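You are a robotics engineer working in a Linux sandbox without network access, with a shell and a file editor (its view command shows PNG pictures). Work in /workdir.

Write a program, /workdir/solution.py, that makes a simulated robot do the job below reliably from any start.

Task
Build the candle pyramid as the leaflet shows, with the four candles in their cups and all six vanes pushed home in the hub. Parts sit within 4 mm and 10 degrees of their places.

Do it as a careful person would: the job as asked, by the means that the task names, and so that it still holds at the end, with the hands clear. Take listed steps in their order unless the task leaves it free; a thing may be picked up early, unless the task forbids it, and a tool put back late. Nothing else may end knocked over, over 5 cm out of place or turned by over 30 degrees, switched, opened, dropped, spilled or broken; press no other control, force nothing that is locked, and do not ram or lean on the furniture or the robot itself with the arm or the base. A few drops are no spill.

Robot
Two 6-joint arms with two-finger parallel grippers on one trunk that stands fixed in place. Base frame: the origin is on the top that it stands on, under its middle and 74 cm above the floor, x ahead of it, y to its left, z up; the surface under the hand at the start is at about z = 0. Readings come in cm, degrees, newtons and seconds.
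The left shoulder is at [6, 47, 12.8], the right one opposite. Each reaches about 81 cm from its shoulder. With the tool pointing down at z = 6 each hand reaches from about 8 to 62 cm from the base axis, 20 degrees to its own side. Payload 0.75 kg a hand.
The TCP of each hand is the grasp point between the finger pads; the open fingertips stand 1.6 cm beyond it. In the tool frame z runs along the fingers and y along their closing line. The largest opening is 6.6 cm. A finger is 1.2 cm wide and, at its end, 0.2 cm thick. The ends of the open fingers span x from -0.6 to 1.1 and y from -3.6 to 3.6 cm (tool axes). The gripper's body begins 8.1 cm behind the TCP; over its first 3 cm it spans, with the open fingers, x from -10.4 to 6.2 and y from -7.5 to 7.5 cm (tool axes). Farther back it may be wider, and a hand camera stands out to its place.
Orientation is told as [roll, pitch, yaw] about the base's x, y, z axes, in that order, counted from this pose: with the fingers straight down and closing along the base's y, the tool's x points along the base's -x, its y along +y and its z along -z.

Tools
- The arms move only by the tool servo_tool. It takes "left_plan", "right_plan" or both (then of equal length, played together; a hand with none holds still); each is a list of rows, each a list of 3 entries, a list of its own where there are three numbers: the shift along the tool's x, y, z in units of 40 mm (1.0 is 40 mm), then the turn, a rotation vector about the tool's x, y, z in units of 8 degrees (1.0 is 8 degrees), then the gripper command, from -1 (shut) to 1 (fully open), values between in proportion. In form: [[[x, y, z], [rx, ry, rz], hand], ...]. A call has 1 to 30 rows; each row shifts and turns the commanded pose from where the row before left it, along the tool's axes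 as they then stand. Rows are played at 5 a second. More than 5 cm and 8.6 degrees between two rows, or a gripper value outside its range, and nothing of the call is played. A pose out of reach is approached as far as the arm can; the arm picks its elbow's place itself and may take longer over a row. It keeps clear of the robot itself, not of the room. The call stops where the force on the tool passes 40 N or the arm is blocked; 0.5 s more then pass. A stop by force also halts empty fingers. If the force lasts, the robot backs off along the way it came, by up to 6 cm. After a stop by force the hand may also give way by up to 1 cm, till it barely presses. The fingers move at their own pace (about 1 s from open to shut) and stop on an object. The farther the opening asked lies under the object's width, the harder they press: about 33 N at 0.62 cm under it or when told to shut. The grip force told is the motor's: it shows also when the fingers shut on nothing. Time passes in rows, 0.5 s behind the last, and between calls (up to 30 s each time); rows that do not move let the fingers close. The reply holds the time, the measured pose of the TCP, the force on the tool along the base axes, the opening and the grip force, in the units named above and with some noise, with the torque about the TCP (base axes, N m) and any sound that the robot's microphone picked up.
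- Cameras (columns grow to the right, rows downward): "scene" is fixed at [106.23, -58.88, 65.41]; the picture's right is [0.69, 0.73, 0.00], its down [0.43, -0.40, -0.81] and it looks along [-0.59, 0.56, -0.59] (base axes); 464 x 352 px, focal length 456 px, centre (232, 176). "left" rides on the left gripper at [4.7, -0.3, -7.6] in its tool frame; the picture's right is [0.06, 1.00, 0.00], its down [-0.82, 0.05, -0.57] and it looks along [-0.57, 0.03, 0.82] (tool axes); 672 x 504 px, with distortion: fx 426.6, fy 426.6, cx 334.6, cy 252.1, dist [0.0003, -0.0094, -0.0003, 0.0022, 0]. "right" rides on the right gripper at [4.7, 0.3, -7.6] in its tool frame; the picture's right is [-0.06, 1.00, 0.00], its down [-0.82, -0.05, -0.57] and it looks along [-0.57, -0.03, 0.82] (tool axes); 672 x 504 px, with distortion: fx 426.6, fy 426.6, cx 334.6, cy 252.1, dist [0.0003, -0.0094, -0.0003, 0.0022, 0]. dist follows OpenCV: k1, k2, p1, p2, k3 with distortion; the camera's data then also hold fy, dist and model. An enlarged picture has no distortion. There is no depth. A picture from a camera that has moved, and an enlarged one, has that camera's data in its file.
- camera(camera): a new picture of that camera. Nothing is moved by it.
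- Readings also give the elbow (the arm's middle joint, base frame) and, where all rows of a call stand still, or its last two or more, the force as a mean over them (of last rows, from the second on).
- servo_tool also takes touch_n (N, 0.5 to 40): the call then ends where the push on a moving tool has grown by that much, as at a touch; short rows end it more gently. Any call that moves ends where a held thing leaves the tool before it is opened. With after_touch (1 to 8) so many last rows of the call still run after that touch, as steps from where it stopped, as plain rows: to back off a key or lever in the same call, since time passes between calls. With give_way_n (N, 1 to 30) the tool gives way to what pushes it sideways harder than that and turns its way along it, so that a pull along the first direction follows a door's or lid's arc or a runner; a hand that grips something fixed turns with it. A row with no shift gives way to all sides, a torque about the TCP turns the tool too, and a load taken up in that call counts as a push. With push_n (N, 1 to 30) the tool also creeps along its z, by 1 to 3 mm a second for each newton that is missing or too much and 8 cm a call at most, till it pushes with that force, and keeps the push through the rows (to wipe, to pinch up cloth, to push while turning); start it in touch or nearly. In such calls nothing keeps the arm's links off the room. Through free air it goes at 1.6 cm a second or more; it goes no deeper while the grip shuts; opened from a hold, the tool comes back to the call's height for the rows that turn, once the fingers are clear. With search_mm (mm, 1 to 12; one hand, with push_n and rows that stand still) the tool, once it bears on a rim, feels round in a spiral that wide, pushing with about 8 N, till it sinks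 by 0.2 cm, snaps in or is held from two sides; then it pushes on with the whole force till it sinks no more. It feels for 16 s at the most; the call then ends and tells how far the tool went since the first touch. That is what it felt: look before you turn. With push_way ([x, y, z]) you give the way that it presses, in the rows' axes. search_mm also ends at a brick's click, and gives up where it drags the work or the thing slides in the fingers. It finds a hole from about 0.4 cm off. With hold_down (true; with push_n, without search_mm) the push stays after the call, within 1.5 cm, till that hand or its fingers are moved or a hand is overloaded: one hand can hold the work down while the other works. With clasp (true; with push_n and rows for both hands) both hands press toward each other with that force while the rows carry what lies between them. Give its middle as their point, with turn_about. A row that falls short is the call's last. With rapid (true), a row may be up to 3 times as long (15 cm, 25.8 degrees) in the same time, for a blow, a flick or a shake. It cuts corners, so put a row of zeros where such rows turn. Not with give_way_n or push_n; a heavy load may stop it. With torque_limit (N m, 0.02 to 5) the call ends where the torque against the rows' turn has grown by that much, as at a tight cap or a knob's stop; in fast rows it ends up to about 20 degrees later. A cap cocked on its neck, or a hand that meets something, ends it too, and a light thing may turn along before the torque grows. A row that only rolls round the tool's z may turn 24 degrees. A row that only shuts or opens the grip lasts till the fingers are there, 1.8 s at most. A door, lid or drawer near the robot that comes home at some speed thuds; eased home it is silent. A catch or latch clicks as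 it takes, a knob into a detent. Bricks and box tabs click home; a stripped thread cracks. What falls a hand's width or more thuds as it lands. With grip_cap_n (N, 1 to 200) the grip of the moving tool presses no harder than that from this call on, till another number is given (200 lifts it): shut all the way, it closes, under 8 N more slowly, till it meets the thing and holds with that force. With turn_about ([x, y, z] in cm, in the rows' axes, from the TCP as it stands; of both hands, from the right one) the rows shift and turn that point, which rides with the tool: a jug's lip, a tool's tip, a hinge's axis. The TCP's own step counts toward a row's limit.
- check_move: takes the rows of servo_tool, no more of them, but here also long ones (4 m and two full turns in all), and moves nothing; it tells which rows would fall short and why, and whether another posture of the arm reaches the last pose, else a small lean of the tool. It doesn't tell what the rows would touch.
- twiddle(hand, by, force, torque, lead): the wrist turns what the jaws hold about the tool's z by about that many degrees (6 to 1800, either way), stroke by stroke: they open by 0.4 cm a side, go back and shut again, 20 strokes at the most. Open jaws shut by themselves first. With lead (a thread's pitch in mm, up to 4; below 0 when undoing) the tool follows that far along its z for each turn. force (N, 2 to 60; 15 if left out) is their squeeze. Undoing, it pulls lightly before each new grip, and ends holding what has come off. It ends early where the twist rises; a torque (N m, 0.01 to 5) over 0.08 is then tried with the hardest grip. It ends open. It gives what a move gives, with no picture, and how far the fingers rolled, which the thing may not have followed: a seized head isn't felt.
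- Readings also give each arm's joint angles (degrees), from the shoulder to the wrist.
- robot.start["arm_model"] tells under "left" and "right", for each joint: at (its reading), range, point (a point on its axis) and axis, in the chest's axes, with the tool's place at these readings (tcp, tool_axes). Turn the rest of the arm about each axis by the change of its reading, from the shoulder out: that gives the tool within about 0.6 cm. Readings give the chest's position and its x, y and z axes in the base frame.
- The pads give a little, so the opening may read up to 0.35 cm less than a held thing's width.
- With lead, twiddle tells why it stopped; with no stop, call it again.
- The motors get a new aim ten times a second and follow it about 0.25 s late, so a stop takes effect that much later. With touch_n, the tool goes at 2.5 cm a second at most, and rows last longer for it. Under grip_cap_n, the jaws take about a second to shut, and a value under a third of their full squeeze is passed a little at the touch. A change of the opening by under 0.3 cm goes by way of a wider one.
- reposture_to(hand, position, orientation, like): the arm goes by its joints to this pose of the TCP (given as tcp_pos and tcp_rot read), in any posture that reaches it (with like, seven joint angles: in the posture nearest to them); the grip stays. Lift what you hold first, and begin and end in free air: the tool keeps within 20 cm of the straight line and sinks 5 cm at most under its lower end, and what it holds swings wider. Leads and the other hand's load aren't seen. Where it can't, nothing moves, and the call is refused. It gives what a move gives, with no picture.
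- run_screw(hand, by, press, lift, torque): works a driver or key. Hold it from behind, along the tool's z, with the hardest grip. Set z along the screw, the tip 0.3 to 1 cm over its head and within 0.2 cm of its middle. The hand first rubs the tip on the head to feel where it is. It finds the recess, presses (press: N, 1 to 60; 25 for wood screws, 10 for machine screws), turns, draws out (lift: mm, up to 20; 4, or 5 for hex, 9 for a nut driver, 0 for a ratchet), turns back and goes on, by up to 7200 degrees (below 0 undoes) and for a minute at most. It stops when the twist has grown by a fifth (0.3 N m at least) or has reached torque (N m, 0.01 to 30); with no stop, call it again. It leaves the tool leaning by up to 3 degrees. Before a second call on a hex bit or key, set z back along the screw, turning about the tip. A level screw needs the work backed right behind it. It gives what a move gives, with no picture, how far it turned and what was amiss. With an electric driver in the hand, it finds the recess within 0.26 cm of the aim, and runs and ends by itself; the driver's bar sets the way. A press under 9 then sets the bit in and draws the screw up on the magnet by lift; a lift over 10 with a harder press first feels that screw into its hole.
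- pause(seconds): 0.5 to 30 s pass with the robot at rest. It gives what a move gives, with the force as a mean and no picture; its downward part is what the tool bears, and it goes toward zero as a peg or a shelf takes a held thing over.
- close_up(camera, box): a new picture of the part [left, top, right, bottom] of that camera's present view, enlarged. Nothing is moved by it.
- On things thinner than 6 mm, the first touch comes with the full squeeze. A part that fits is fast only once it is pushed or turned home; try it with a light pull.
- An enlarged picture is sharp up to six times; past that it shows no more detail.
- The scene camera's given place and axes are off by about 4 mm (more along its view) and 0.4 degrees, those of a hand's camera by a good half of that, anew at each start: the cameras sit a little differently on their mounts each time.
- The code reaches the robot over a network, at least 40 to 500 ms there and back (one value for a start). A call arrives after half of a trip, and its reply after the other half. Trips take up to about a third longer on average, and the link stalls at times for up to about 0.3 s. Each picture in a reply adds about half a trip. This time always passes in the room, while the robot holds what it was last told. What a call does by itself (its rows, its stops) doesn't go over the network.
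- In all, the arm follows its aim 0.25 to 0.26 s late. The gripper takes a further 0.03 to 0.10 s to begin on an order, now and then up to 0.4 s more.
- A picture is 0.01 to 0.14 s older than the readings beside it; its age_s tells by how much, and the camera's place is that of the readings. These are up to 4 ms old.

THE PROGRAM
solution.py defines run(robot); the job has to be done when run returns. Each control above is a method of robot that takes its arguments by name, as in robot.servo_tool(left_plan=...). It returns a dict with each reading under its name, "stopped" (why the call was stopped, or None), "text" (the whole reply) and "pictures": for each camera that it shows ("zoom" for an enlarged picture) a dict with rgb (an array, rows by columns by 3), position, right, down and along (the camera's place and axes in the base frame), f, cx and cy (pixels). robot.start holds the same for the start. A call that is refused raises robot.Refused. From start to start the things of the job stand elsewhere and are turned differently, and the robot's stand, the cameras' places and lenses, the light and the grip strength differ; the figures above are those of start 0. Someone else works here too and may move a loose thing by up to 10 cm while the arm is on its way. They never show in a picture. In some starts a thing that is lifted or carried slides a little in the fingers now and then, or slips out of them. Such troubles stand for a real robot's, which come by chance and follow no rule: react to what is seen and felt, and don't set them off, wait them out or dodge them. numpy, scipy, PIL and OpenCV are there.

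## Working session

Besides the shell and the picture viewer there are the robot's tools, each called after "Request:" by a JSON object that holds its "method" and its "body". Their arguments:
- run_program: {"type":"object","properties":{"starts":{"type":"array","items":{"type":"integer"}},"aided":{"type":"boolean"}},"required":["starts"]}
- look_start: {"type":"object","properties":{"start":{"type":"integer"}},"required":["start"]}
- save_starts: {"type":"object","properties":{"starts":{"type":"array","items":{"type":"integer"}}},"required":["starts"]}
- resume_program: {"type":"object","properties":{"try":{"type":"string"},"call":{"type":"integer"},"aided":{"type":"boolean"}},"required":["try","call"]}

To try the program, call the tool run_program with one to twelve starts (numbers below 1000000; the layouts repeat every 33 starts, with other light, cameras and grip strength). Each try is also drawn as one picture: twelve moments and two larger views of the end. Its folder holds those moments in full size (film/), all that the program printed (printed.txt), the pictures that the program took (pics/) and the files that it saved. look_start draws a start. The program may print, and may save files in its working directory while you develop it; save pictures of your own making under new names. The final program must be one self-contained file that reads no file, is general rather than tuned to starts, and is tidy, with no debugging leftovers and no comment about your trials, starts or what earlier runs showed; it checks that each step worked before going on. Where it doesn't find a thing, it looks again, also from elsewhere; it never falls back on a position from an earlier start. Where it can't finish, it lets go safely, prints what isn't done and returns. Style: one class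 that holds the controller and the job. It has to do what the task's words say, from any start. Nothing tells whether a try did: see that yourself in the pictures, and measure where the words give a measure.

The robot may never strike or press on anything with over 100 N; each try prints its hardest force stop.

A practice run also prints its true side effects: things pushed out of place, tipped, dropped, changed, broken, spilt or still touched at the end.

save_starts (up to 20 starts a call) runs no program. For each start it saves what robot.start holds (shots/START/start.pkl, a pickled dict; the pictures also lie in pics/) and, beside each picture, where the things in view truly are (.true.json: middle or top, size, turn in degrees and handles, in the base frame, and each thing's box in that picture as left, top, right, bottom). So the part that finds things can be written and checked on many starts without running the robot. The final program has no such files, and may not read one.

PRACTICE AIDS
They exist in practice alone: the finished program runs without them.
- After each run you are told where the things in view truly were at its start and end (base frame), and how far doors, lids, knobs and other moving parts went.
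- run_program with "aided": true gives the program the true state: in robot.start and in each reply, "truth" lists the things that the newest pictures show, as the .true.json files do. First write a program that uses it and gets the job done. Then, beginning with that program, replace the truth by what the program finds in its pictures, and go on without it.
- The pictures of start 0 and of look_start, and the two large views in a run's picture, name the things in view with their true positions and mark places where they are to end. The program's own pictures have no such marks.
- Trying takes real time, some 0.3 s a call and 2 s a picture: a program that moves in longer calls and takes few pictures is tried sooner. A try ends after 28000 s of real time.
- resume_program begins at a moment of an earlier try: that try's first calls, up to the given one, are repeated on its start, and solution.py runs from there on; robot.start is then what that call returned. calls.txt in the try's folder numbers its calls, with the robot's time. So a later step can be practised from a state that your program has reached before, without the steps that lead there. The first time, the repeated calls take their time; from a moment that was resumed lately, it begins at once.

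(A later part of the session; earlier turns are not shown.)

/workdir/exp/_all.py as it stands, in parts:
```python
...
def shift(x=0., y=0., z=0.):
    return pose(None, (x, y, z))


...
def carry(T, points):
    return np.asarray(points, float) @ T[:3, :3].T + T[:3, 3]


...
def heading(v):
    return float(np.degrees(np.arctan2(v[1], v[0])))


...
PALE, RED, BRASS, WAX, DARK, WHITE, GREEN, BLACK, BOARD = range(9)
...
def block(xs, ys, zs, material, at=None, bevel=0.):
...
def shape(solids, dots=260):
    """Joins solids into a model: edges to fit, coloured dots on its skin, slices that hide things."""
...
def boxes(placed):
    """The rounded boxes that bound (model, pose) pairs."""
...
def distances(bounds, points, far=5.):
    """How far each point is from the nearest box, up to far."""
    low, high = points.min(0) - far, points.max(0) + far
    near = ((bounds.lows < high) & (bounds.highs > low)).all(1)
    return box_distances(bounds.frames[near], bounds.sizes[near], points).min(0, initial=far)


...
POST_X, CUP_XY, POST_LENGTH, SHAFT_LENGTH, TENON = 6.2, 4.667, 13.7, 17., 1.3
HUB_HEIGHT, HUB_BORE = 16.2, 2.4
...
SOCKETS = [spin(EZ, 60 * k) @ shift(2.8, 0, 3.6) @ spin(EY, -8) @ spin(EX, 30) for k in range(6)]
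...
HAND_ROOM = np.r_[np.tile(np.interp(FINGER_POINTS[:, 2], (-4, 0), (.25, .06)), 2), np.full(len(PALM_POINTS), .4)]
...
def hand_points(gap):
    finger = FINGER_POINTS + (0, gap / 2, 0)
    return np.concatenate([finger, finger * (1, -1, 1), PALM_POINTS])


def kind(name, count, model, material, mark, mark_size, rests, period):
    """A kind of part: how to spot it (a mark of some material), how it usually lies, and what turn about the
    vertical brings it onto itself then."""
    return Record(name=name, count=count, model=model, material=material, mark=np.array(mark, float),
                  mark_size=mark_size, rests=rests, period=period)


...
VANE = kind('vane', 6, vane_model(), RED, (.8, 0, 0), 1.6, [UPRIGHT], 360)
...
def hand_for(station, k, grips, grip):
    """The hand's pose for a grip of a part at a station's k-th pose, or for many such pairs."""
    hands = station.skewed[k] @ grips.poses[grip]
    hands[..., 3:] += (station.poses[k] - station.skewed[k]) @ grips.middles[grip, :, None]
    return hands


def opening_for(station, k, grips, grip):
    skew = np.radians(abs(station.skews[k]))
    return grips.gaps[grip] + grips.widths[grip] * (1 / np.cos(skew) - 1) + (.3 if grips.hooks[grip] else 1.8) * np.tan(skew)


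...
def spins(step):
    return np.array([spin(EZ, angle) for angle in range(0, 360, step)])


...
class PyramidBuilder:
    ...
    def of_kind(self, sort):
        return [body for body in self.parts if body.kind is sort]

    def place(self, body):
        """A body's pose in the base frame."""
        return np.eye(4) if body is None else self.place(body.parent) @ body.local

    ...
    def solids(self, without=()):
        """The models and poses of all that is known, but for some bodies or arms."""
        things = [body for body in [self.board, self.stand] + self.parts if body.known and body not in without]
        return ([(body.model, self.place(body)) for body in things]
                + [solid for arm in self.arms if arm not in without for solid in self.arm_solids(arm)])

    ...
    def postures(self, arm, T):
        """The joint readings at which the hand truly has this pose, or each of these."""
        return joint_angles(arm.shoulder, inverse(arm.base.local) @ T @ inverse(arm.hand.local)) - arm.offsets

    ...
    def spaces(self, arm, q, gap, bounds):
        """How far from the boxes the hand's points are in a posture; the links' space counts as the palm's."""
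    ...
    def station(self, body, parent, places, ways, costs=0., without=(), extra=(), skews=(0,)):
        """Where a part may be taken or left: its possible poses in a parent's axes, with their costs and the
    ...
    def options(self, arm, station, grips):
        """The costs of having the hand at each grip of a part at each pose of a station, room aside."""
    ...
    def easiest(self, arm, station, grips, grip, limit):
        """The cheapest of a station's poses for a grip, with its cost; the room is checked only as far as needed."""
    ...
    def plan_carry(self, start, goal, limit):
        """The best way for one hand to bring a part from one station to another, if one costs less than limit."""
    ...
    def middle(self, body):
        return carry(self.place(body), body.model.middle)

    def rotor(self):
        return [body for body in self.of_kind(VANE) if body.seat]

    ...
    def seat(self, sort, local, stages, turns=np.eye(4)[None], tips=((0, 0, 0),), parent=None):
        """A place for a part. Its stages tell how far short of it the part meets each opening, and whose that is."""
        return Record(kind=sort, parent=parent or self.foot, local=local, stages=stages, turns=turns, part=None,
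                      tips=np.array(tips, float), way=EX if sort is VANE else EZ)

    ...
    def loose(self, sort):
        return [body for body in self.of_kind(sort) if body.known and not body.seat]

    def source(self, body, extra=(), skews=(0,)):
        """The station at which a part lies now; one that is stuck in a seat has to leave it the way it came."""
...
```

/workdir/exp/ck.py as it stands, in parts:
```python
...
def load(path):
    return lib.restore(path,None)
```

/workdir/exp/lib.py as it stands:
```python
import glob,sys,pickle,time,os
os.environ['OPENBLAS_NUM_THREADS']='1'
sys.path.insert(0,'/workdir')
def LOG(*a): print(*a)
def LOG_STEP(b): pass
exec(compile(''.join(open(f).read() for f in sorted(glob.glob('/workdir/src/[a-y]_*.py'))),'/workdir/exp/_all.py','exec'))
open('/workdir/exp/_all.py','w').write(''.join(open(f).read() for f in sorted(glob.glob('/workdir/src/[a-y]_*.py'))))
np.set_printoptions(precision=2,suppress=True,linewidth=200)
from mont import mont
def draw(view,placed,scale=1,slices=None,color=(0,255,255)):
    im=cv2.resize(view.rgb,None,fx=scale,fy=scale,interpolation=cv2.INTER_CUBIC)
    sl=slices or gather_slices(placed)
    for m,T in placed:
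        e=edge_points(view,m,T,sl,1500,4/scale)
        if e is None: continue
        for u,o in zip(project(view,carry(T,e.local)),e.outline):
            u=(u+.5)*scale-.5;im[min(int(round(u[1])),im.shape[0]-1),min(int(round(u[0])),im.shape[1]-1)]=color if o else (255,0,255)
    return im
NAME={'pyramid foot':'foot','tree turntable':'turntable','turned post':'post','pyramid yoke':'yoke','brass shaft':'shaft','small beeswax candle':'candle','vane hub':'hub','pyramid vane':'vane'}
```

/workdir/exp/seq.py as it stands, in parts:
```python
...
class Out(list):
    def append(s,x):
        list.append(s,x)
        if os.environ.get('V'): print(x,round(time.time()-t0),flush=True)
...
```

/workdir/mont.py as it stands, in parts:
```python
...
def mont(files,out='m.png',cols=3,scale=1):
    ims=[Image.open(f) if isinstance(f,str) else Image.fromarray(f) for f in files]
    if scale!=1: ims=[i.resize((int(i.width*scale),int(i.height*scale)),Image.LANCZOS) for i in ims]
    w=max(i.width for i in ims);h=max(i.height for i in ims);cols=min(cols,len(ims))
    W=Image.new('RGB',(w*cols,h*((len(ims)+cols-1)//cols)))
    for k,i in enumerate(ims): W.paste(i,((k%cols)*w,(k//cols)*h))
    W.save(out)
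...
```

```bash
cd /workdir; for s in 61 53 59; do echo == $s; ls runs/031_start$s | head -50 | tr '\n' ' '; echo; grep -v ' look ' runs/031_start$s/log.txt | tail -42 | cut -c1-220; done; cat exp/ck.py; cat exp/dev.py
```

```text
== 61
calls.txt ck_0021_0.pkl ck_0033_0.pkl ck_0050_0.pkl ck_0067_0.pkl ck_0099_1.pkl ck_0129_2.pkl ck_0159_3.pkl ck_0187_4.pkl ck_0233_5.pkl ck_0265_6.pkl ck_0286_6.pkl ck_0331_7.pkl ck_0371_8.pkl ck_0403_9.pkl ck_0452_10.pkl ck_0493_11.pkl ck_0499_11.pkl ck_0528_12.pkl ck_0534_12.pkl ck_0563_13.pkl ck_0585_13.pkl ck_0593_13.pkl ck_0628_14.pkl ck_0642_14.pkl ck_0654_14.pkl ck_0666_14.pkl ck_0678_14.pkl ck_0690_14.pkl ck_0702_14.pkl ck_0714_14.pkl film film.png log.txt ov pics printed.txt solution.py 
[610 1019s] peck vane 1.3 [0.84 0.01] [-6.1, 6.4, -1.7]
[613 1019s]   doubt [0.02 0.03 0.03]
[613 1019s] TRUTH hub [52.7, -5.6, 20.6] t4 d[ 0.48 -0.04  0.01] | vane [46.2, -3.6, 21.9] t80 d[ 0.51 -0.1   0.06] | 
[613 1019s] seen [0.83 0.03]
[617 1022s]   doubt [0.03 0.03 0.03]
[617 1022s] TRUTH hub [52.8, -5.7, 20.6] t4 d[ 0.52 -0.09  0.02] | vane [47.1, -4.0, 21.8] t80 d[ 0.47 -0.04  0.  ] | 
[617 1022s] in [0.08 0.06] [-9.0, 10.4, -3.8]
[622 1026s] review hub (True, True, True) 1.29
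[623 1026s] rotor [1.52] -16.34
[628 1037s] TRUTH hub [52.6, -5.6, 20.6] t4 d[ 0.55 -0.05  0.01] | vane [46.8, -3.8, 21.4] t86 d[ 0.5  -0.13  0.05] | 
[628 1037s] MISFIT hu1.3 va0.5
[628 1037s] STEP 14 cpu 262 real 2271 MB 202
[628 1037s] TROUBLE no hand can bring the vane to its seat
[628 1037s] STEP 14 cpu 267 real 2277 MB 202
[631 1055s] rotor [1.51] -16.11
[642 1055s] STEP 14 cpu 270 real 2310 MB 202
[642 1055s] TROUBLE no hand can bring the vane to its seat
[642 1055s] STEP 14 cpu 275 real 2316 MB 202
[643 1055s] rotor [1.51] -16.37
[654 1055s] STEP 14 cpu 276 real 2335 MB 202
[654 1055s] TROUBLE no hand can bring the vane to its seat
[654 1055s] STEP 14 cpu 283 real 2341 MB 202
[655 1055s] rotor [1.5] -16.47
[666 1055s] STEP 14 cpu 284 real 2360 MB 202
[666 1055s] TROUBLE no hand can bring the vane to its seat
[666 1055s] STEP 14 cpu 289 real 2365 MB 202
[667 1055s] rotor [1.51] -16.27
[678 1055s] STEP 14 cpu 291 real 2384 MB 202
[678 1055s] TROUBLE no hand can bring the vane to its seat
[678 1055s] STEP 14 cpu 298 real 2391 MB 202
[679 1055s] rotor [1.51] -16.24
[690 1055s] STEP 14 cpu 300 real 2410 MB 202
[690 1055s] TROUBLE no hand can bring the vane to its seat
[690 1055s] STEP 14 cpu 305 real 2415 MB 202
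[691 1055s] rotor [1.51] -16.18
[702 1055s] STEP 14 cpu 307 real 2433 MB 202
[702 1055s] TROUBLE no hand can bring the vane to its seat
[702 1055s] STEP 14 cpu 313 real 2440 MB 202
[703 1055s] rotor [1.5] -16.13
[714 1055s] STEP 14 cpu 314 real 2459 MB 202
[714 1055s] TROUBLE no hand can bring the vane to its seat
[714 1055s] STEP 14 cpu 319 real 2465 MB 202
== 53
calls.txt ck_0020_0.pkl ck_0048_1.pkl ck_0078_2.pkl ck_0113_3.pkl ck_0142_4.pkl ck_0193_5.pkl ck_0227_6.pkl ck_0279_7.pkl ck_0312_8.pkl ck_0351_9.pkl ck_0390_10.pkl ck_0398_10.pkl ck_0422_10.pkl ck_0454_11.pkl ck_0460_11.pkl ck_0526_12.pkl ck_0533_12.pkl ck_0578_13.pkl ck_0584_13.pkl ck_0617_14.pkl ck_0623_14.pkl ck_0662_15.pkl ck_0675_15.pkl ck_0686_15.pkl ck_0697_15.pkl ck_0708_15.pkl ck_0719_15.pkl ck_0730_15.pkl ck_0741_15.pkl film film.png log.txt ov pics printed.txt solution.py 
[644 884s] peck vane 1.3 [0.78 0.06] [-9.9, 11.4, -5.6]
[647 884s]   doubt [0.03 0.03 0.03]
[647 884s] TRUTH hub [49.9, -8.4, 20.6] t4 d[-0.62 -0.08  0.03] | vane [44.0, -5.3, 22.2] t79 d[-0.72 -0.01  0.02] | 
[647 884s] seen [0.92 0.04]
[651 886s]   doubt [0.03 0.03 0.03]
[651 886s] TRUTH hub [50.2, -8.6, 20.6] t5 d[-0.72 -0.04  0.03] | vane [45.0, -5.9, 22.1] t78 d[-0.7  -0.    0.02] | 
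[651 886s] in [-0.    0.01] [-10.4, 12.3, -5.2]
[656 890s] review hub (True, True, True) 1.44
[657 890s] rotor [1.58] 92.2
[662 902s] TRUTH hub [49.8, -8.4, 20.6] t3 d[-0.7  -0.03  0.02] | vane [44.5, -5.6, 21.6] t84 d[-0.7   0.01  0.1 ] | 
[662 902s] MISFIT hu1.4 va0.4
[662 902s] STEP 15 cpu 183 real 2030 MB 169
[662 902s] TROUBLE no hand can bring the vane to its seat
[662 902s] STEP 15 cpu 191 real 2038 MB 169
[665 920s] rotor [1.44] 92.1
[675 920s] STEP 15 cpu 193 real 2066 MB 169
[675 920s] TROUBLE no hand can bring the vane to its seat
[675 920s] STEP 15 cpu 201 real 2079 MB 169
[676 920s] rotor [1.49] 92.18
[686 920s] STEP 15 cpu 203 real 2097 MB 169
[686 920s] TROUBLE no hand can bring the vane to its seat
[686 920s] STEP 15 cpu 209 real 2105 MB 169
[687 920s] rotor [1.52] 92.1
[697 920s] STEP 15 cpu 211 real 2122 MB 169
[697 920s] TROUBLE no hand can bring the vane to its seat
[697 920s] STEP 15 cpu 217 real 2129 MB 169
[698 920s] rotor [1.44] 92.09
[708 920s] STEP 15 cpu 219 real 2147 MB 169
[708 920s] TROUBLE no hand can bring the vane to its seat
[708 920s] STEP 15 cpu 224 real 2153 MB 169
[709 920s] rotor [1.47] 92.24
[719 920s] STEP 15 cpu 226 real 2168 MB 169
[719 920s] TROUBLE no hand can bring the vane to its seat
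[719 920s] STEP 15 cpu 232 real 2174 MB 169
[720 920s] rotor [1.48] 92.31
[730 920s] STEP 15 cpu 233 real 2193 MB 169
[730 920s] TROUBLE no hand can bring the vane to its seat
[730 920s] STEP 15 cpu 238 real 2198 MB 169
[731 920s] rotor [1.53] 92.1
[741 920s] STEP 15 cpu 241 real 2218 MB 169
[741 920s] TROUBLE no hand can bring the vane to its seat
[741 920s] STEP 15 cpu 246 real 2223 MB 169
== 59
calls.txt ck_0021_0.pkl ck_0051_1.pkl ck_0088_2.pkl ck_0120_3.pkl ck_0133_3.pkl ck_0156_3.pkl ck_0188_4.pkl ck_0245_5.pkl ck_0277_6.pkl ck_0294_6.pkl ck_0332_7.pkl ck_0366_8.pkl ck_0405_9.pkl ck_0440_10.pkl ck_0501_11.pkl ck_0555_12.pkl ck_0643_13.pkl ck_0649_13.pkl ck_0689_14.pkl ck_0696_14.pkl ck_0732_15.pkl ck_0748_15.pkl ck_0760_15.pkl ck_0771_15.pkl ck_0782_15.pkl ck_0793_15.pkl ck_0804_15.pkl ck_0815_15.pkl film film.png log.txt ov pics printed.txt solution.py 
[714 956s] peck vane 1.3 [0.76 0.06] [-7.0, 5.6, -3.5]
[717 956s]   doubt [0.03 0.03 0.04]
[717 956s] TRUTH hub [42.9, 5.4, 20.6] t4 d[-0.23 -0.24  0.12] | vane [37.3, 3.3, 21.2] t88 d[0.3  6.07 0.98] | 
[717 956s] seen [0.71 0.03]
[721 959s]   doubt [0.03 0.04 0.04]
[721 959s] TRUTH hub [43.1, 5.2, 20.6] t4 d[-0.2 -0.2  0.1] | vane [37.5, 3.2, 21.2] t88 d[0.85 5.55 0.79] | 
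[721 959s] in [-0.01  0.05] [-6.5, 6.4, -2.9]
[726 964s] review hub (True, True, True) 1.21
[727 964s] rotor [0.83 0.69 0.48 0.55 0.65 0.56] -160.11
[732 975s] TRUTH hub [42.8, 5.5, 20.6] t3 d[-0.27 -0.26  0.12] | vane [37.1, 3.4, 21.1] t89 d[0.75 5.64 0.53] | 
[732 975s] MISFIT hu1.3 va0.5
[732 975s] STEP 15 cpu 192 real 2276 MB 202
[732 975s] TROUBLE no hand can bring the vane to its seat
[732 975s] STEP 15 cpu 199 real 2284 MB 202
[735 992s] rotor [1.05] -160.0
[748 999s] STEP 15 cpu 202 real 2320 MB 202
[748 999s] TROUBLE no hand can bring the vane to its seat
[748 999s] STEP 15 cpu 208 real 2327 MB 202
[750 1008s] rotor [1.04 0.95 0.69 0.76 0.78 0.67] -159.62
[760 1008s] STEP 15 cpu 213 real 2349 MB 202
[760 1008s] TROUBLE no hand can bring the vane to its seat
[760 1008s] STEP 15 cpu 219 real 2355 MB 202
[761 1008s] rotor [1.06] -159.75
[771 1008s] STEP 15 cpu 222 real 2374 MB 202
[771 1008s] TROUBLE no hand can bring the vane to its seat
[771 1008s] STEP 15 cpu 229 real 2381 MB 202
[772 1008s] rotor [1.06] -159.78
[782 1008s] STEP 15 cpu 232 real 2399 MB 202
[782 1008s] TROUBLE no hand can bring the vane to its seat
[782 1008s] STEP 15 cpu 238 real 2407 MB 202
[783 1008s] rotor [1.06] -159.75
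[793 1008s] STEP 15 cpu 241 real 2428 MB 202
[793 1008s] TROUBLE no hand can bring the vane to its seat
[793 1008s] STEP 15 cpu 247 real 2435 MB 202
[794 1008s] rotor [1.07] -159.69
[804 1008s] STEP 15 cpu 250 real 2455 MB 202
[804 1008s] TROUBLE no hand can bring the vane to its seat
[804 1008s] STEP 15 cpu 256 real 2461 MB 202
[805 1008s] rotor [1.06] -159.74
[815 1008s] STEP 15 cpu 258 real 2479 MB 202
[815 1008s] TROUBLE no hand can bring the vane to its seat
[815 1008s] STEP 15 cpu 264 real 2485 MB 202
from lib import *
import lib,io
exec(open('/workdir/exp/dev.py').read().replace("def LOG(*a):","def _LOG(*a):"),lib.__dict__)
from lib import *
def load(path):
    return lib.restore(path,None)


# ================================================================ DEV HARNESS
import resource, io, pickle, time, os, sys, traceback, re
np.set_printoptions(precision=2, suppress=True, linewidth=220)
NAME={'pyramid foot':'foot','tree turntable':'turntable','turned post':'post','pyramid yoke':'yoke','brass shaft':'shaft','small beeswax candle':'candle','vane hub':'hub','pyramid vane':'vane'}
_S = Record(calls=0, t=0., out=None, pics=0, truth=None, t0=time.time())
def LOG(*a):
    if _S.out is None: _S.out = open('log.txt', 'a')
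    a = [np.round(x, 2) if isinstance(x, (float, np.floating)) else x for x in a]
    print(f'[{_S.calls} {_S.t:.0f}s]', *[str(x).replace('\n', '') for x in a], file=_S.out, flush=True)
def draw(view, placed, slices, scale=1, colors=None):
    im = cv2.resize(view.rgb, None, fx=scale, fy=scale, interpolation=cv2.INTER_CUBIC)
    for k, (m, T) in enumerate(placed):
        e = edge_points(view, m, T, slices, 1500, 4 / scale)
        if e is None: continue
        for u in project(view, carry(T, e.local)):
            u = (u + .5) * scale - .5
            im[min(int(round(u[1])), im.shape[0] - 1), min(int(round(u[0])), im.shape[1] - 1)] = colors[k] if colors else (0, 255, 255)
    return im
class Spy:
    def __init__(s, robot): s.r = robot; s.start = robot.start; s.Refused = robot.Refused
    def __getattr__(s, name):
        def call(**k):
            r = getattr(s.r, name)(**k); _S.calls += 1; _S.t = r.get('t', _S.t)
            if r.get('truth'): _S.truth = r['truth']
            extra = [l for l in r['text'].split('\n') if l.strip() and not re.match(r'(t:|left_|right_|chest|(left|right) joints allow|Picture|picture|hardest press|stops so far)', l)]
            if name not in ('camera', 'close_up') and (extra or r['stopped']): LOG('TEXT', name, r['stopped'], ' | '.join(extra)[:400])
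            return r
        return call
def _globals():
    g = {}
    for k in KINDS:
        g['k' + k.name] = k; g['m' + k.name] = k.model
    return g
class _P(pickle.Pickler):
    def persistent_id(s, o):
        if isinstance(o, Spy): return 'robot'
        if o is Record: return 'Record'
        if isinstance(o, Record):
            for n, v in _globals().items():
                if v is o: return n
def checkpoint(b, tag):
    d = dict(b.__dict__); d['reply'] = None
    with open(f'ck_{_S.calls:04d}_{tag}.pkl', 'wb') as f: _P(f).dump(d)
def restore(path, robot):
    class U(pickle.Unpickler):
        def persistent_load(s, n): return robot if n == 'robot' else Record if n == 'Record' else _globals()[n]
    b = Dev.__new__(Dev); b.__dict__.update(U(open(path, 'rb')).load())
    return b
class Dev(PyramidBuilder):
    def picture(self, camera, points=None):
        self.flush()
        q0 = [a.q for a in self.arms]
        v = super().picture(camera, points)
        for a, q in zip(self.arms, q0):
            if VERBOSE and np.abs(a.q - q).max() > .08: LOG('  crept', a.name, a.q - q)
        _S.view = v, camera, [], _S.calls
        return v
    def flush(self):
        if getattr(_S, 'view', None) and _S.view[2]:
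            v, c, L, n = _S.view; os.makedirs('ov', exist_ok=True)
            eye = inverse(self.place(c))
            if _S.calls == n:
                sl0 = gather_slices([(m, eye @ T) for m, T in self.solids([a for a in self.arms if a.camera is c]) + [(a.hand.model, self.place(a.hand)) for a in self.arms]])
                im = draw(v, [(b.model, self.relative(b, c)) for b, _, _ in L], sl0, 1, [{True: (0, 255, 255), False: (255, 0, 0), None: (255, 255, 0)}[r] for _, r, _ in L])
                cv2.imwrite(f'ov/{n:04d}_{c.name}.jpg', im[..., ::-1], [1, 93])
            LOG('  look', c.name, f'f{v.f:.0f}', ' '.join(t for *_, t in L))
        _S.view = None
    def try_fit(self, *a, **k):
        r = super().try_fit(*a, **k); _S.fits = getattr(_S, 'fits', [])[-3:] + [r]
        return r
    def take_fit(self, r):
        _S.taken = r; super().take_fit(r)
    def track(self, view, camera, body, *a, **k):
        _S.fits = []; ok = super().track(view, camera, body, *a, **k); r = _S.taken if ok else _S.fits[0]
        if getattr(_S, 'view', None) and r is not None:
            pre = '' if r is _S.fits[0] else f'{_S.fits[0].score:.2f}>' + '>' * (_S.fits.index(r) - 1)
            _S.view[2].append((body, ok, f"{body.name[:4]}{ {True:'+',False:'-',None:'?'}[ok]}{pre}{r.score:.2f}/z{norm(r.z):.1f}/s{r.share:.1f}".replace('0.', '.')))
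        return ok
    def look(self, *a, **k):
        r = super().look(*a, **k); self.flush(); return r
    def play(self, *a, **k):
        self.flush(); return super().play(*a, **k)
    def compare(self, bodies=None):
        if not _S.truth: return
        out = ''
        for b in bodies or self.parts:
            c = carry(self.place(b), b.model.middle); ts = [t for t in _S.truth if NAME.get(t['name']) == b.name]
            if ts and b.known:
                t = min(ts, key=lambda t: norm(c - t['centre'])); out += f"{b.name} " + (f"{t['centre']} t{t['tilt']} " if bodies else '') + f"d{np.round(c - t['centre'], 2)} | "
        LOG('TRUTH', out)
    def watch(self, arm, seat, stage, *a, **k):
        r = super().watch(arm, seat, stage, *a, **k); self.compare([*stage[1], arm.held]); return r
    def review(self, bodies):
        try: return super().review(bodies)
        finally: self.compare(bodies[-2:]); LOG('MISFIT', ' '.join(f'{b.name[:2]}{self.misfit(b, b.seat):.1f}' for b in bodies if b.seat))
    def plan_seats(self):
        super().plan_seats(); self.seats = [s for s in self.seats if s.kind.name not in SKIP]
    def start_up(self):
        super().start_up(); self.flush(); self.compare()
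def LOG_STEP(b):
    b.flush(); n = sum(s.part is not None for s in b.seats)
    t, b.last_trouble = b.last_trouble, str(b.last_trouble); checkpoint(b, str(n))
    LOG('STEP', n, 'cpu', round(time.process_time()), 'real', round(time.time() - _S.t0), 'MB', resource.getrusage(0).ru_maxrss // 1024)
def start(robot):
    spy = Spy(robot); LOG('start')
    if robot.start['t'] > .5:
        path = open('/workdir/resume.txt').read().strip(); b = restore(path, spy); _S.calls = int(os.path.basename(path)[3:7])
        b.read(robot.start)
    else:
        b = Dev(spy)
    return b
VERBOSE = False
SKIP = ()
```

```bash
cd /workdir; cat exp/t3.py; cat exp/t2.py; cat exp/lib.py; cat > exp/t8.py <<'EOF'
from ck import *
import sys
b=load(sys.argv[1])
for v in b.of_kind(VANE):
    if not v.seat: print(v.name, v.known, b.middle(v), 'tilt', np.degrees(np.arccos(b.place(v)[2,2])), 'yaw', heading(b.place(v)[:3,0]), v.failures, v.relays, len(v.shunned), v.stuck_in, v.parent.name if v.parent else None)
print('foot', b.middle(b.foot), heading(b.place(b.foot)[:3,0]))
seats = [b.seat(VANE, shift(z=HUB_HEIGHT) @ T @ SOCKETS[0], [(TENON, [])]) for T in spins(10)]
goal=b.goal(b.loose(VANE)[0], seats, without=[b.hub,*b.rotor()])
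print('goal alone', (lambda p: p and p.cost)(b.plan_carry(goal,goal,30)))
for v in b.loose(VANE):
    s=b.source(v)
    print('source alone',(lambda p: p and p.cost)(b.plan_carry(s,s,30)))
    s=b.station(v,v,v.kind.alike,(0,0,3),without=[b.hub,*b.rotor()])
    print('source without rotor',(lambda p: p and (p.cost,p.arm.name))(b.plan_carry(s,s,30)), (lambda p: p and (p.cost,p.arm.name))(b.plan_carry(s,goal,30)))
EOF
cd exp; for c in 61/ck_0642_14 53/ck_0675_15 59/ck_0748_15; do python3 t8.py ../runs/031_start$c.pkl; done
```

```text
from reach import *
def stage(i,n):
    b=setup(i)
    for a in b.arms: b.set_joints(a,b.postures(a,pose(aim(-20*a.side,80),(28,36*a.side,30))))
    b.plan_seats()
    for s in b.seats[:n]:
        p=b.loose(s.kind)[0];s.part,p.seat=p,s;p.parent,p.local=s.parent,s.local
    return b
def why(b,st,label):
    g=st.body.kind.grips
    for a in b.arms:
        o=b.options(a,st,g);c=o.costs.min(0)+g.costs;n=np.isfinite(c).sum();best=[]
        for gr in np.argsort(c)[:min(n,600)]:
            k,x=b.easiest(a,st,g,gr,50)
            if x<50: best.append((round(x+g.costs[gr],1),int(gr),bool(g.seats[gr])))
        print(label,a.name,'rough',n,'ok',len(best),'seating',sum(x[2] for x in best),sorted(best)[:3])
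if __name__=='__main__':
  for i,n in ((28,3),(27,7),(8,9)):
    b=stage(i,n);s=b.open_seats();body=b.loose(s[0].kind)[0];g=body.kind.grips
    print(i,body.name,b.middle(body),b.home(s[0])[:3,3])
    why(b,b.source(body),g.poses,'take');why(b,b.goal(body,s),g.held,'put')
from reach import *
def top(b,name,marks=()):
    S=8;im=np.full((60*S,110*S,3),255,np.uint8)
    def px(p): return np.c_[(55-p[:,1])*S,(82-p[:,0])*S].astype(np.int32)
    for m,T in [(shape([block((-20,20),(-55,55),(0,.1),PALE)]),b.board.local)]+b.solids(b.arms):
        cv2.polylines(im,[cv2.convexHull(px(carry(T,m.corners)))],True,(0,0,0),1)
    cv2.putText(im,name,(5,20),0,.7,(255,0,0),2);return im
if __name__=='__main__':
    mont([top(setup(i),str(i)) for i in (28,8,27,24)],'/workdir/m.png',2,.8)
import glob,sys,pickle,time,os
os.environ['OPENBLAS_NUM_THREADS']='1'
sys.path.insert(0,'/workdir')
def LOG(*a): print(*a)
def LOG_STEP(b): pass
exec(compile(''.join(open(f).read() for f in sorted(glob.glob('/workdir/src/[a-y]_*.py'))),'/workdir/exp/_all.py','exec'))
open('/workdir/exp/_all.py','w').write(''.join(open(f).read() for f in sorted(glob.glob('/workdir/src/[a-y]_*.py'))))
np.set_printoptions(precision=2,suppress=True,linewidth=200)
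from mont import mont
def draw(view,placed,scale=1,slices=None,color=(0,255,255)):
    im=cv2.resize(view.rgb,None,fx=scale,fy=scale,interpolation=cv2.INTER_CUBIC)
    sl=slices or gather_slices(placed)
    for m,T in placed:
        e=edge_points(view,m,T,sl,1500,4/scale)
        if e is None: continue
        for u,o in zip(project(view,carry(T,e.local)),e.outline):
            u=(u+.5)*scale-.5;im[min(int(round(u[1])),im.shape[0]-1),min(int(round(u[0])),im.shape[1]-1)]=color if o else (255,0,255)
    return im
NAME={'pyramid foot':'foot','tree turntable':'turntable','turned post':'post','pyramid yoke':'yoke','brass shaft':'shaft','small beeswax candle':'candle','vane hub':'hub','pyramid vane':'vane'}
vane True [49.84 31.42  1.86] tilt 0.1913683195105747 yaw -179.57204651168766 1 0 0 None board
vane True [63.85 25.34  1.85] tilt 0.09147544732865043 yaw 179.82040375102324 1 0 0 None board
foot [52.67 -6.29  2.91] 62.24532671352702
goal alone 0.061312876641750336
source alone None
source without rotor None None
source alone None
source without rotor None None
vane True [49.86 29.64  1.78] tilt 0.4539574895186975 yaw 177.9624680522513 2 0 0 None board
foot [48.46 -8.4   2.9 ] 75.83510912192216
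goal alone 0.07628466933965683
source alone None
source without rotor None None
vane True [43.91 38.38  1.83] tilt 0.14407794047844058 yaw -178.4459500942168 2 0 0 None board
foot [42.64  5.77  2.99] 177.8856023327507
goal alone 0.059832263737916946
source alone None
source without rotor None None
```

```bash
cd /workdir; cat src/a_parts.py
```

```text
# ---------------------------------------------------------------- the things of the job

BOARD_TOP, TABLE_EDGE, FOOT_TOP, FOOT_RADIUS = 1.4, 20., 1.6, 8.3
WORK_PLACE = np.array([(x, y, z) for x in (-26, 23) for y in (-50, 50) for z in (0, 8)])
POST_X, CUP_XY, POST_LENGTH, SHAFT_LENGTH, TENON = 6.2, 4.667, 13.7, 17., 1.3
HUB_HEIGHT, HUB_BORE = 16.2, 2.4
CUPS = [(x * CUP_XY, y * CUP_XY) for x in (-1, 1) for y in (-1, 1)]
HOLDERS = [(-11.15, y) for y in (-36.1, -31.3, -26.5, -21.7)]
SOCKETS = [spin(EZ, 60 * k) @ shift(2.8, 0, 3.6) @ spin(EY, -8) @ spin(EX, 30) for k in range(6)]
WIDEST = 6.6
GRIP_FORCE = {'candle': 14}
FINGER = (-.11, .85, .02, .14, 1.72), (-2.3, 2, .67, 2.67, -4)  # its x and y from..to, at its tip's z and its root's
KNUCKLE = (-2.8, 2.8), (.75, 2.7), (-6.9, -4)
PALM = [((-2.7, 3.2), (-7.5, 7.5), (-9.8, -6.9)), ((-3.3, 1.9), (-2.2, 2.2), (-14.5, -9.8)),
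        ((-2.8, 2.8), (-3, 3), (-23, -14.5)), ((3.2, 6.3), (-1.2, 1.2), (-9.2, -7.1)),
        ((-10.6, -5.6), (-2.2, 2.2), (-12.3, -7.7)), ((-7, -3.3), (-1.5, 1.5), (-14.5, -11.5))]


def tube(radius, heights, mouth, hole, material, at=None):
    """An upright tube with a chamfered mouth."""
    low, high = heights
    return lathe([(radius, low), (radius, high), (mouth, high), (hole, high + hole - mouth), (hole, low)],
                 material, at, caps=(True, False))


def foot_fittings():
    solids = [tube(.89, (0, 2.6), .56, .45, BRASS)]
    solids += [tube(1.1, (FOOT_TOP, 3), .63, .52, PALE, shift(x)) for x in (-POST_X, POST_X)]
    for x, y in CUPS:
        solids += [tube(1.05, (1.65, 3), .85, .75, BRASS, shift(x, y)), bore([(1.5, 1.65)], shift(x, y))]
    return solids


def foot_model():
    return shape([lathe([(8.68, .2), (8.68, .5), (FOOT_RADIUS, FOOT_TOP)], DARK, sides=64)] + foot_fittings())


def turntable_model():
    tiers = [(1.02, 2), (.6, 2.73)], [(.8, 2.73), (.5, 3.44)], [(.61, 3.44), (.18, 4.8)]
    return shape([lathe([(4, 0), (4, 1)], PALE, sides=48), lathe([(4, 1), (4, 1.4)], WHITE, sides=48),
                  tube(.89, (1.4, 4.4), .65, .45, RED)]
                 + [lathe(tier, GREEN, shift(x)) for x in (-2.8, 2.8) for tier in tiers])


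def post_model():
    half = [(.48, 3.06), (.78, 4.7), (.56, 6.21)]
    turned = half + [(.85, POST_LENGTH / 2)] + [(r, POST_LENGTH - z) for r, z in half[::-1]]
    solids = [lathe(turned, PALE, creases=False, caps=(False, False))]
    for end in (np.eye(4), shift(z=POST_LENGTH) @ spin(EX, 180)):
        solids += [lathe([(.4, 0), (.5, .1), (.5, TENON)], PALE, end, creases=False),
                   block((-.79, .79), (-.79, .79), (TENON, 3.06), RED, end, bevel=.07)]
    return shape(solids)


def yoke_model():
    holes = [bore([(r, 1.2)], face @ shift(x)) for x, r in ((-POST_X, .55), (0, .44), (POST_X, .55))
             for face in (np.eye(4), shift(z=1.2) @ spin(EX, 180))]
    return shape([block((-7.8, 7.8), (-1.2, 1.2), (0, 1.2), DARK)] + holes)


def shaft_model():
    return shape([lathe([(.34, 0), (.4, .06), (.4, SHAFT_LENGTH - .06), (.34, SHAFT_LENGTH)], BRASS, creases=False)])


def candle_model():
    return shape([lathe([(.66, 0), (.69, .1), (.69, 5.53), (.46, 5.8)], WAX)])


def hub_model():
    solids = [lathe([(1.04, 0), (1.04, 2.5)], BRASS), lathe([(1.4, 2.5), (1.4, 3.7), (.75, 4)], PALE),
              lathe([(.78, 4), (.52, 4.35), (.8, 5.22), (.17, 6)], RED, creases=False)]
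    for socket in SOCKETS:
        mouth = loft([rectangle(-.43 - k, .43 + k, -.63 - k, .63 + k, z) for k, z in ((.05, 0), (0, 0), (0, -.1))],
                     UNSEEN, socket @ spin(EY, 90), caps=(False, False))
        mouth.edges, mouth.sharp = mouth.edges[:4], np.ones(4, bool)
        solids += [block((-1.7, 0), (-.78, .78), (-.58, .58), PALE, socket), mouth]
    return shape(solids)


def vane_model():
    side = [(1.6, -.6), (4, -1.5), (7, -1.5), (7.48, -1.3), (7.68, -.82)]
    outline = side + [(x, -y) for x, y in side[::-1]]
    blade = loft([[(x, y, z) for x, y in outline] for z in (-.1, .1)], PALE)
    blade.boxes = [block((x, 7.68), (-y, y), (-.1, .1), PALE).boxes[0] for x, y in ((1.6, .8), (2.3, 1.1), (3, 1.5))]
    return shape([block((-TENON, 0), (-.5, .5), (-.3, .3), PALE), block((0, 1.6), (-.7, .7), (-.7, .7), RED, bevel=.085), blade])


def board_model():
    """The board with its candle holders and the shaft's cradles; the origin is on the table under its middle."""
    solids = [block((-16.5, 16.5), (-41, 41), (0, BOARD_TOP), BOARD)]
    solids[0].slices = []  # it hides next to nothing, and so cannot hide a part that is guessed too low
    solids += [tube(1.17, (BOARD_TOP, 2.35), .82, .78, PALE, shift(*at)) for at in HOLDERS]
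    solids += [block((-5.45, -2.85), (y - .5, y + .5), (BOARD_TOP, 2.6), PALE) for y in (-33.3, -20.9)]
    return shape(solids)


def stand_model():
    """The leaflet's stand; the origin is under the middle of its lower edge."""
    return shape([block((-.3, 0), (-20.95, 20.95), (0, 29.8), WHITE, shift(z=1.1) @ spin(EY, -30))])


def finger_solids(gap):
    return [loft([rectangle(x0, x1, *sorted((side * (y0 + gap / 2), side * (y1 + gap / 2))), z)
                  for x0, x1, y0, y1, z in FINGER[::-1]], BLACK, creases=False, caps=(False, True)) for side in (-1, 1)]


@lru_cache(8)
def fingers_model(gap):
    return shape(finger_solids(gap), dots=100)


@lru_cache(32)
def gripper_model(gap):
    """Fingers, knuckles and palm, with the cameras on both sides of it."""
    knuckles = [(KNUCKLE[0], sorted(side * np.add(KNUCKLE[1], gap / 2)), KNUCKLE[2]) for side in (-1, 1)]
    return shape(finger_solids(gap) + [block(*box, BLACK) for box in knuckles + PALM], dots=1)


FITTINGS_MODEL = shape(foot_fittings(), dots=1)
TABLE_MODEL = shape([block((-90, TABLE_EDGE + 3), (-90, 90), (-10, 0), PALE)], dots=1)  # in the board's axes
UPPER_ARM_MODEL = shape([block((-3, 3), (-4.5, 4.5), (-4, UPPER_ARM + 3), BLACK)], dots=1)
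FOREARM_MODEL = shape([block((-3.2, 3.2), (-3.2, 3.2), (-FOREARM - 3, 2), BLACK)], dots=1)
UPPER_ARM_POINTS = np.linspace(UPPER_ARM / 2, UPPER_ARM, 6)[:, None] * EZ
FOREARM_POINTS, LINK_RADIUS = np.linspace(-FOREARM, 0, 11)[:, None] * EZ, 4.8


def skin(corners, spacing):
    """Points all over the hull of eight corners, which are given as a 2 x 2 x 2 x 3 array."""
    counts = [int(norm(np.diff(corners, axis=axis), axis=-1).max() / spacing) + 2 for axis in range(3)]
    weights = [np.linspace((1, 0), (0, 1), count) for count in counts]
    points = np.einsum('ai,bj,ck,ijkx->abcx', *weights, corners)
    outer = np.ones(counts, bool)
    outer[1:-1, 1:-1, 1:-1] = False
    return points[outer]


def box_skin(xs, ys, zs, spacing):
    return skin(np.stack(np.meshgrid(xs, ys, zs, indexing='ij'), -1), spacing)


def finger_skin(near, far, spacing):
    """Points on the finger at positive y, between two distances from its tip."""
    tip, root = np.array(FINGER)
    sections = [tip + (root - tip) * distance / (tip[4] - root[4]) for distance in (near, far)]
    return skin(np.array([[[(s[i], s[2 + j], s[4]) for s in sections] for j in (0, 1)] for i in (0, 1)]), spacing)


# Points that stand for the gripper when it is checked against other things, and the room that each of them wants.
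FINGER_POINTS = np.concatenate([finger_skin(0, 2.2, .6), finger_skin(2.9, 5.7, 1.2), box_skin(*KNUCKLE, 1.9)])
PALM_POINTS = np.concatenate([box_skin(*box, 2.3) for box in PALM])
HAND_ROOM = np.r_[np.tile(np.interp(FINGER_POINTS[:, 2], (-4, 0), (.25, .06)), 2), np.full(len(PALM_POINTS), .4)]


def inner_balls(xs, ys, zs):
    """A few balls (middle, radius) inside a box, grown by the room that the palm wants."""
    radius = min(high - low for low, high in (xs, ys, zs)) / 2
    steps = [np.linspace(low + radius, high - radius, int((high - low) / radius / 2 + .7)) for low, high in (xs, ys, zs)]
    return np.stack(np.meshgrid(*steps, radius + .35), -1).reshape(-1, 4)


HAND_BALLS = np.concatenate([inner_balls(*box) for box in PALM] + [[(x, 0, 1.72, -.05) for x in FINGER[0][:2]]])


def outline_points(model):
    return np.concatenate([model.corners[::len(model.corners) // 60 + 1], model.dots[::3]])


def hand_points(gap):
    finger = FINGER_POINTS + (0, gap / 2, 0)
    return np.concatenate([finger, finger * (1, -1, 1), PALM_POINTS])


def kind(name, count, model, material, mark, mark_size, rests, period):
    """A kind of part: how to spot it (a mark of some material), how it usually lies, and what turn about the
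    vertical brings it onto itself then."""
    return Record(name=name, count=count, model=model, material=material, mark=np.array(mark, float),
                  mark_size=mark_size, rests=rests, period=period)


UPRIGHT, LYING = np.eye(3), turn(EY, 90)
FOOT = kind('foot', 1, foot_model(), DARK, (0, 0, 1.6), 13, [UPRIGHT], 180)
TURNTABLE = kind('turntable', 1, turntable_model(), RED, (0, 0, 3.2), 1.9, [UPRIGHT], 180)
POST = kind('post', 2, post_model(), RED, (0, 0, 2.2), 1.8, [LYING], 360)
YOKE = kind('yoke', 1, yoke_model(), DARK, (0, 0, .6), 2.4, [turn(EX, a) for a in (0, 30, -30, 90)], 180)
SHAFT = kind('shaft', 1, shaft_model(), BRASS, (0, 0, SHAFT_LENGTH / 2), 1.2, [LYING], 180)
CANDLE = kind('candle', 4, candle_model(), WAX, (0, 0, 3.4), 2.2, [UPRIGHT], 1)
HUB = kind('hub', 1, hub_model(), RED, (0, 0, 5), 1.5, [UPRIGHT], 60)
VANE = kind('vane', 6, vane_model(), RED, (.8, 0, 0), 1.6, [UPRIGHT], 360)
KINDS = FOOT, TURNTABLE, POST, YOKE, SHAFT, CANDLE, HUB, VANE

# Where the board holds parts ready, in its axes.
STORES = {'post': [shift(x, -24.75, BOARD_TOP + .8) @ spin(EX, 90) for x in (1.85, 6.85)],
          'shaft': [shift(-4.15, -18.6, 2.6) @ spin(EX, 90)],
          'candle': [shift(x, y, BOARD_TOP) for x, y in HOLDERS]}


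def can_lie(model, R):
    """Whether a thing that is turned so is near enough to lying flat or standing upright."""
    offsets = model.middle - model.corners
    stands = abs(R[2, 2]) > .97 and model.radius < 9 * np.ptp(offsets[:, 0]) / 4
    return stands or (offsets @ R[2, :3]).max() < 1.6 * offsets.max(0).min() + 1.7


def resting_poses(sort, eye, ray, R, ground_under):
    """Poses (board's axes) at which a part that is turned by R lies on the ground, its mark on a ray."""
    poses, mark, lowest = [], R @ sort.mark, sort.model.corners[(sort.model.corners @ R[2]).argmin()]
    for level in (BOARD_TOP, 0, BOARD_TOP + FOOT_TOP):
        T = pose(R, eye + ray * (level + mark[2] - lowest @ R[2] - eye[2]) / ray[2] - mark)
        middle = carry(T, sort.model.middle)
        feet = [middle + (1.2, 1.2, 0), middle - (1.2, 1.2, 0)] + [carry(T, lowest)] * int(abs(R[2]).max() < .99)
        if middle[0] < TABLE_EDGE + 3 and level in ground_under(np.array(feet)):
            poses.append(T)
    return poses


def grounded(model, T, eye, ground_under):
    """The place along the line of sight at which a thing with this pose (board's axes) rests on what is under it."""
    points, ray = carry(T, np.concatenate([model.corners[::3], model.dots])), unit(T[:3, 3] - eye)
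    moves = np.arange(-3, 3, .1)[:, None] * ray
    sunk = (ground_under(points + moves[:, None]) - points[:, 2] - moves[:, 2:] > .1).mean(1) > .01
    return T[:3, 3] + moves[np.argmax(sunk) - 1 if sunk.any() and not sunk[0] else len(moves) // 2]


def lying(model, R):
    """The pose of a thing that is turned by R and rests on the board's middle."""
    return pose(R, (0, 0, BOARD_TOP + ((model.middle - model.corners) @ R[2]).max()) - R @ model.middle)


def grip_rows(middle, width, face=np.eye(3), cost=0., angles=range(0, 360, 10), flips=(0, 180), depths=(1.5, 1., .52)):
    """Grips that shut along face's y and reach past middle by a depth, as rows for grip_table."""
    return [(pose(face, middle) @ spin(EY, angle) @ spin(EZ, flip) @ shift(.09 * depth - .37, 0, depth - 1.72),
             (*middle, 1), width, width + 2 * room, cost + dear + tight, False)
            for angle in angles for flip in flips for depth, dear in zip(depths, (0, .15, .5))
            for room, tight in ((.55, 0), (.25, .7))]


def grip_table(seating, others=()):
    """Grips that are firm enough to seat a part, and others that only serve to move it. Each has the tool's pose and
    the gripped point in the part's axes, the width there, the opening before, a cost, and whether it hooks into a hole."""
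    columns = map(np.array, zip(*chain(*seating, *others)))
    grips = Record(**dict(zip(('poses', 'middles', 'widths', 'gaps', 'costs', 'hooks'), columns)), least=1)
    grips.seats = np.arange(len(grips.poses)) < sum(map(len, seating))
    return grips


def hand_for(station, k, grips, grip):
    """The hand's pose for a grip of a part at a station's k-th pose, or for many such pairs."""
    hands = station.skewed[k] @ grips.poses[grip]
    hands[..., 3:] += (station.poses[k] - station.skewed[k]) @ grips.middles[grip, :, None]
    return hands


def opening_for(station, k, grips, grip):
    skew = np.radians(abs(station.skews[k]))
    return grips.gaps[grip] + grips.widths[grip] * (1 / np.cos(skew) - 1) + (.3 if grips.hooks[grip] else 1.8) * np.tan(skew)


def round_grips(height, width, cost=0.):
    return [grip_rows((0, 0, height), width, turn(EZ, angle), cost) for angle in range(0, 180, 10)]


def spins(step):
    return np.array([spin(EZ, angle) for angle in range(0, 360, step)])


def end_for_end(length, turns):
    return np.concatenate([turns, turns @ shift(z=length) @ spin(EX, 180)])


def yoke_grips():
    """Across its width or its thickness; or between an end and the hole there, with a finger's corner in the hole."""
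    def rows(x, face, width, **options):
        return grip_rows((x, 0, .6), width, turn(EX, face), abs(x) / 4, range(180, 270, 5), depths=(.6, .12, -.25), **options)

    def hook(side, pitch):
        corner = 7.3, side * np.interp(pitch, (25, 50), (.3, 0)), np.interp(pitch, (25, 50), (.68, .58))
        tool = pose(aim(90 * side, pitch), corner) @ shift(-.85, 0, -1.72)
        return tool, (POST_X, 0, 1.2, 1), 1.05, 1.9, 3.5 + max(40 - pitch, pitch - 50, 0) / 8, True

    return grip_table([rows(x, 0, 2.4) for x in (-2, 0, 2)],
                      [rows(x, face, width, flips=(180,)) for x in (0, 3, 5, 6.5) for face, width in ((0, 2.4), (90, 1.2))]
                      + [[hook(side, pitch) for side in (-1, 1) for pitch in range(24, 66, 2)]])


def vane_grips():
    """On the collar: short of the hub's mouth and, where the fingers lie low over the blade, short of its neck."""
    def rows(slope, face=0):
        tip = np.interp(slope, (40, 90, 140), (.52, .85, .7)), 0, np.interp(abs(slope - 90), (0, 30, 50), (-.45, -.2, 0))
        return grip_rows(turn(EX, face) @ tip, 1.4, turn(EX, face), max(55 - slope, 0) / 30, [270 - slope], depths=(0,))
    return grip_table([rows(slope) for slope in range(35, 101, 5)],
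                      [rows(slope) for slope in range(105, 141, 5)] + [rows(slope, 90) for slope in range(40, 141, 10)])


FINE = range(0, 360, 5)
FOOT.grips = grip_table([grip_rows((POST_X, 0, 2.7), 2.2, turn(EZ, angle), 0, range(180, 240, 5), (180,), (.5, .2))
                         for angle in range(0, 360, 10)])
TURNTABLE.grips = grip_table(round_grips(3.4, 1.78))
POST.grips = grip_table([grip_rows((0, 0, POST_LENGTH - 2.2), 1.58, angles=FINE)])
YOKE.grips = yoke_grips()
SHAFT.grips = grip_table([grip_rows((0, 0, SHAFT_LENGTH - 1.1), .8, cost=cost, angles=FINE, depths=depths)
                          for cost, depths in ((0, (1.5, 1., .52)), (2, (.25, .05, -.12)))])
CANDLE.grips = grip_table([grip_rows((0, 0, z), 1.38, cost=cost, angles=range(180, 280, 5), depths=depths)
                           for z, cost, depths in ((4.4, 0, (1.5, .8)), (5.1, .3, (1.5, .8)), (4.4, 3, (.3, .1)))],
                          [grip_rows((0, 0, 3), 1.38, cost=3, angles=range(240, 330, 10), flips=(180,), depths=(.3, .1))])
HUB.grips = grip_table(round_grips(5.15, 1.55) + round_grips(1.2, 2.08, .3))
VANE.grips = vane_grips()

# The turns that bring a part onto itself, which spare the tables above their copies.
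TURNTABLE.alike = HUB.alike = np.eye(4)[None]
FOOT.alike, VANE.alike = spins(180), np.array([np.eye(4), spin(EX, 180)])
POST.alike, SHAFT.alike = end_for_end(POST_LENGTH, spins(90)), end_for_end(SHAFT_LENGTH, spins(10))
YOKE.alike, CANDLE.alike = end_for_end(1.2, spins(180)), spins(6)
```

```bash
cd /workdir/exp; cat > t8.py <<'EOF'
from ck import *
import sys
def top(b,name,marks=()):
    S=8;im=np.full((60*S,110*S,3),255,np.uint8)
    def px(p): return np.c_[(55-p[:,1])*S,(82-p[:,0])*S].astype(np.int32)
    for m,T in [(shape([block((-20,20),(-55,55),(0,.1),PALE)]),b.board.local)]+b.solids(b.arms):
        cv2.polylines(im,[cv2.convexHull(px(carry(T,m.corners)))],True,(0,0,0),1)
    cv2.putText(im,name,(5,20),0,.7,(255,0,0),2);return im
def why(b,st,label):
    g=st.body.kind.grips
    for a in b.arms:
        o=b.options(a,st,g);c=o.costs.min(0)+g.costs;n=np.isfinite(c).sum();best=[]
        for gr in np.argsort(c)[:min(n,600)]:
            k,x=b.easiest(a,st,g,gr,50)
            if x<50: best.append((round(x+g.costs[gr],1),int(gr),bool(g.seats[gr])))
        print(label,a.name,'rough',n,'ok',len(best),'seating',sum(x[2] for x in best),sorted(best)[:3])
if __name__=='__main__':
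  ims=[]
  for f in sys.argv[1:]:
    b=load(f'../runs/031_start{f}.pkl'); print('board',b.board.local[:3,3],np.degrees(rotvec(b.board.local[:3,:3])) if 'rotvec' in globals() else b.board.local[2,:3])
    for v in b.loose(VANE):
        print(v.local[:3,3], b.place(v)[:3,3]); why(b,b.source(v),'take')
    ims.append(top(b,f))
  mont(ims,'/workdir/m.png',2,.8)
EOF
python3 t8.py 61/ck_0642_14 53/ck_0675_15 59/ck_0748_15
```

```text
board [57.01 -0.61  0.03] [0. 0. 1.]
[-3.83 32.08  1.81] [53.03 31.45  1.85]
take left rough 62 ok 0 seating 0 []
take right rough 0 ok 0 seating 0 []
[10.16 25.89  1.82] [67.04 25.33  1.85]
take left rough 28 ok 0 seating 0 []
take right rough 0 ok 0 seating 0 []
board [55.99 -2.74 -0.02] [ 0. -0.  1.]
[-3.74 32.18  1.81] [53.05 29.53  1.78]
take left rough 62 ok 0 seating 0 []
take right rough 0 ok 0 seating 0 []
board [51.81  6.01  0.01] [0. 0. 1.]
[-4.06 32.55  1.83] [47.1  38.47  1.84]
take left rough 52 ok 0 seating 0 []
take right rough 0 ok 0 seating 0 []
```

```bash
cd /workdir/exp; cat > t9.py <<'EOF'
from t8 import *
b=load(sys.argv[1])
for v in b.loose(VANE):
    st=b.source(v);g=v.kind.grips;a=b.left
    o=b.options(a,st,g);c=o.costs.min(0)+g.costs
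    for gr in np.argsort(c)[:4]:
        k=o.costs[:,gr].argmin()
        hand,gap=hand_for(st,k,g,gr),opening_for(st,k,g,gr)
        own=boxes([(v.model,st.poses[k])])
        r=distances(own,carry(hand,hand_points(gap)),2)/HAND_ROOM
        q=b.postures(a,hand);sp=b.spaces(a,q,gap,st.bounds)/HAND_ROOM
        i=sp.argmin();print(gr,k,c[gr],'own',2*r.min(),'spaces',sp.min(),i,len(sp),carry(hand,hand_points(gap))[i],q)
print([ (p.name,b.middle(p)) for p in b.parts if not p.seat],b.stand.known,b.middle(b.stand))
print(b.board.local, b.left.base.local, b.left.hand.local,b.left.offsets)
EOF
python3 t9.py ../runs/031_start61/ck_0642_14.pkl; grep -n "def solids" -A16 ../src/d_state.py
```

```text
46 0 0.007728368043899536 own 10.0 spaces -0.6448432428993067 12 616 [52.65 32.83  1.4 ] [-17.75  33.35  79.1   -1.26  70.   -21.69]
50 0 0.007785731926560402 own 10.0 spaces -0.6481176573488938 12 616 [52.66 32.83  1.4 ] [-17.07  36.9   72.89  -2.86  77.43 -20.53]
54 0 0.008536682464182377 own 10.0 spaces -0.6459549943739689 12 616 [52.67 32.83  1.4 ] [-16.43  40.82  66.21  -4.26  85.   -19.74]
42 0 0.008731196634471416 own 10.0 spaces -0.6144304353388197 72 616 [51.72 32.83  1.4 ] [-18.47  30.17  84.73   0.65  62.85 -23.29]
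26 0 0.028527718037366867 own 10.0 spaces -0.5194120995758666 238 616 [65.92 23.94  1.41] [-22.16  49.36  52.87  10.46  57.36 -30.3 ]
22 0 0.04732910916209221 own 10.0 spaces -0.4428783465384297 238 616 [65.97 23.94  1.41] [-22.83  46.02  60.83  14.92  48.66 -34.59]
18 0 0.08305760473012924 own 10.0 spaces -0.19694432657450708 238 616 [66.03 23.94  1.43] [-23.5   43.53  67.46  21.1   40.83 -40.65]
30 0 0.29386627674102783 own 10.0 spaces -0.5701425082685563 238 616 [65.87 23.94  1.4 ] [-21.5   53.98  42.71   7.12  67.21 -27.18]
[('foot', array([52.67, -6.29,  2.91])), ('vane', array([49.84, 31.42,  1.86])), ('vane', array([63.85, 25.34,  1.85]))] True [30.34 -2.97 14.03]
[[ 1.   -0.   -0.   57.01]
 [ 0.    1.   -0.   -0.61]
 [ 0.    0.    1.    0.03]
 [ 0.    0.    0.    1.  ]] [[ 1.   -0.    0.01 -0.14]
 [ 0.    1.   -0.   -0.07]
 [-0.01  0.    1.    0.16]
 [ 0.    0.    0.    1.  ]] [[ 1. -0. -0. -0.]
 [ 0.  1. -0. -0.]
 [ 0.  0.  1.  0.]
 [ 0.  0.  0.  1.]] [-0.68 -0.07 -0.07  1.16 -2.59  3.01]
162:    def solids(self, without=()):
163-        """The models and poses of all that is known, but for some bodies or arms."""
164-        things = [body for body in [self.board, self.stand] + self.parts if body.known and body not in without]
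165-        return ([(body.model, self.place(body)) for body in things]
166-                + [solid for arm in self.arms if arm not in without for solid in self.arm_solids(arm)])
```

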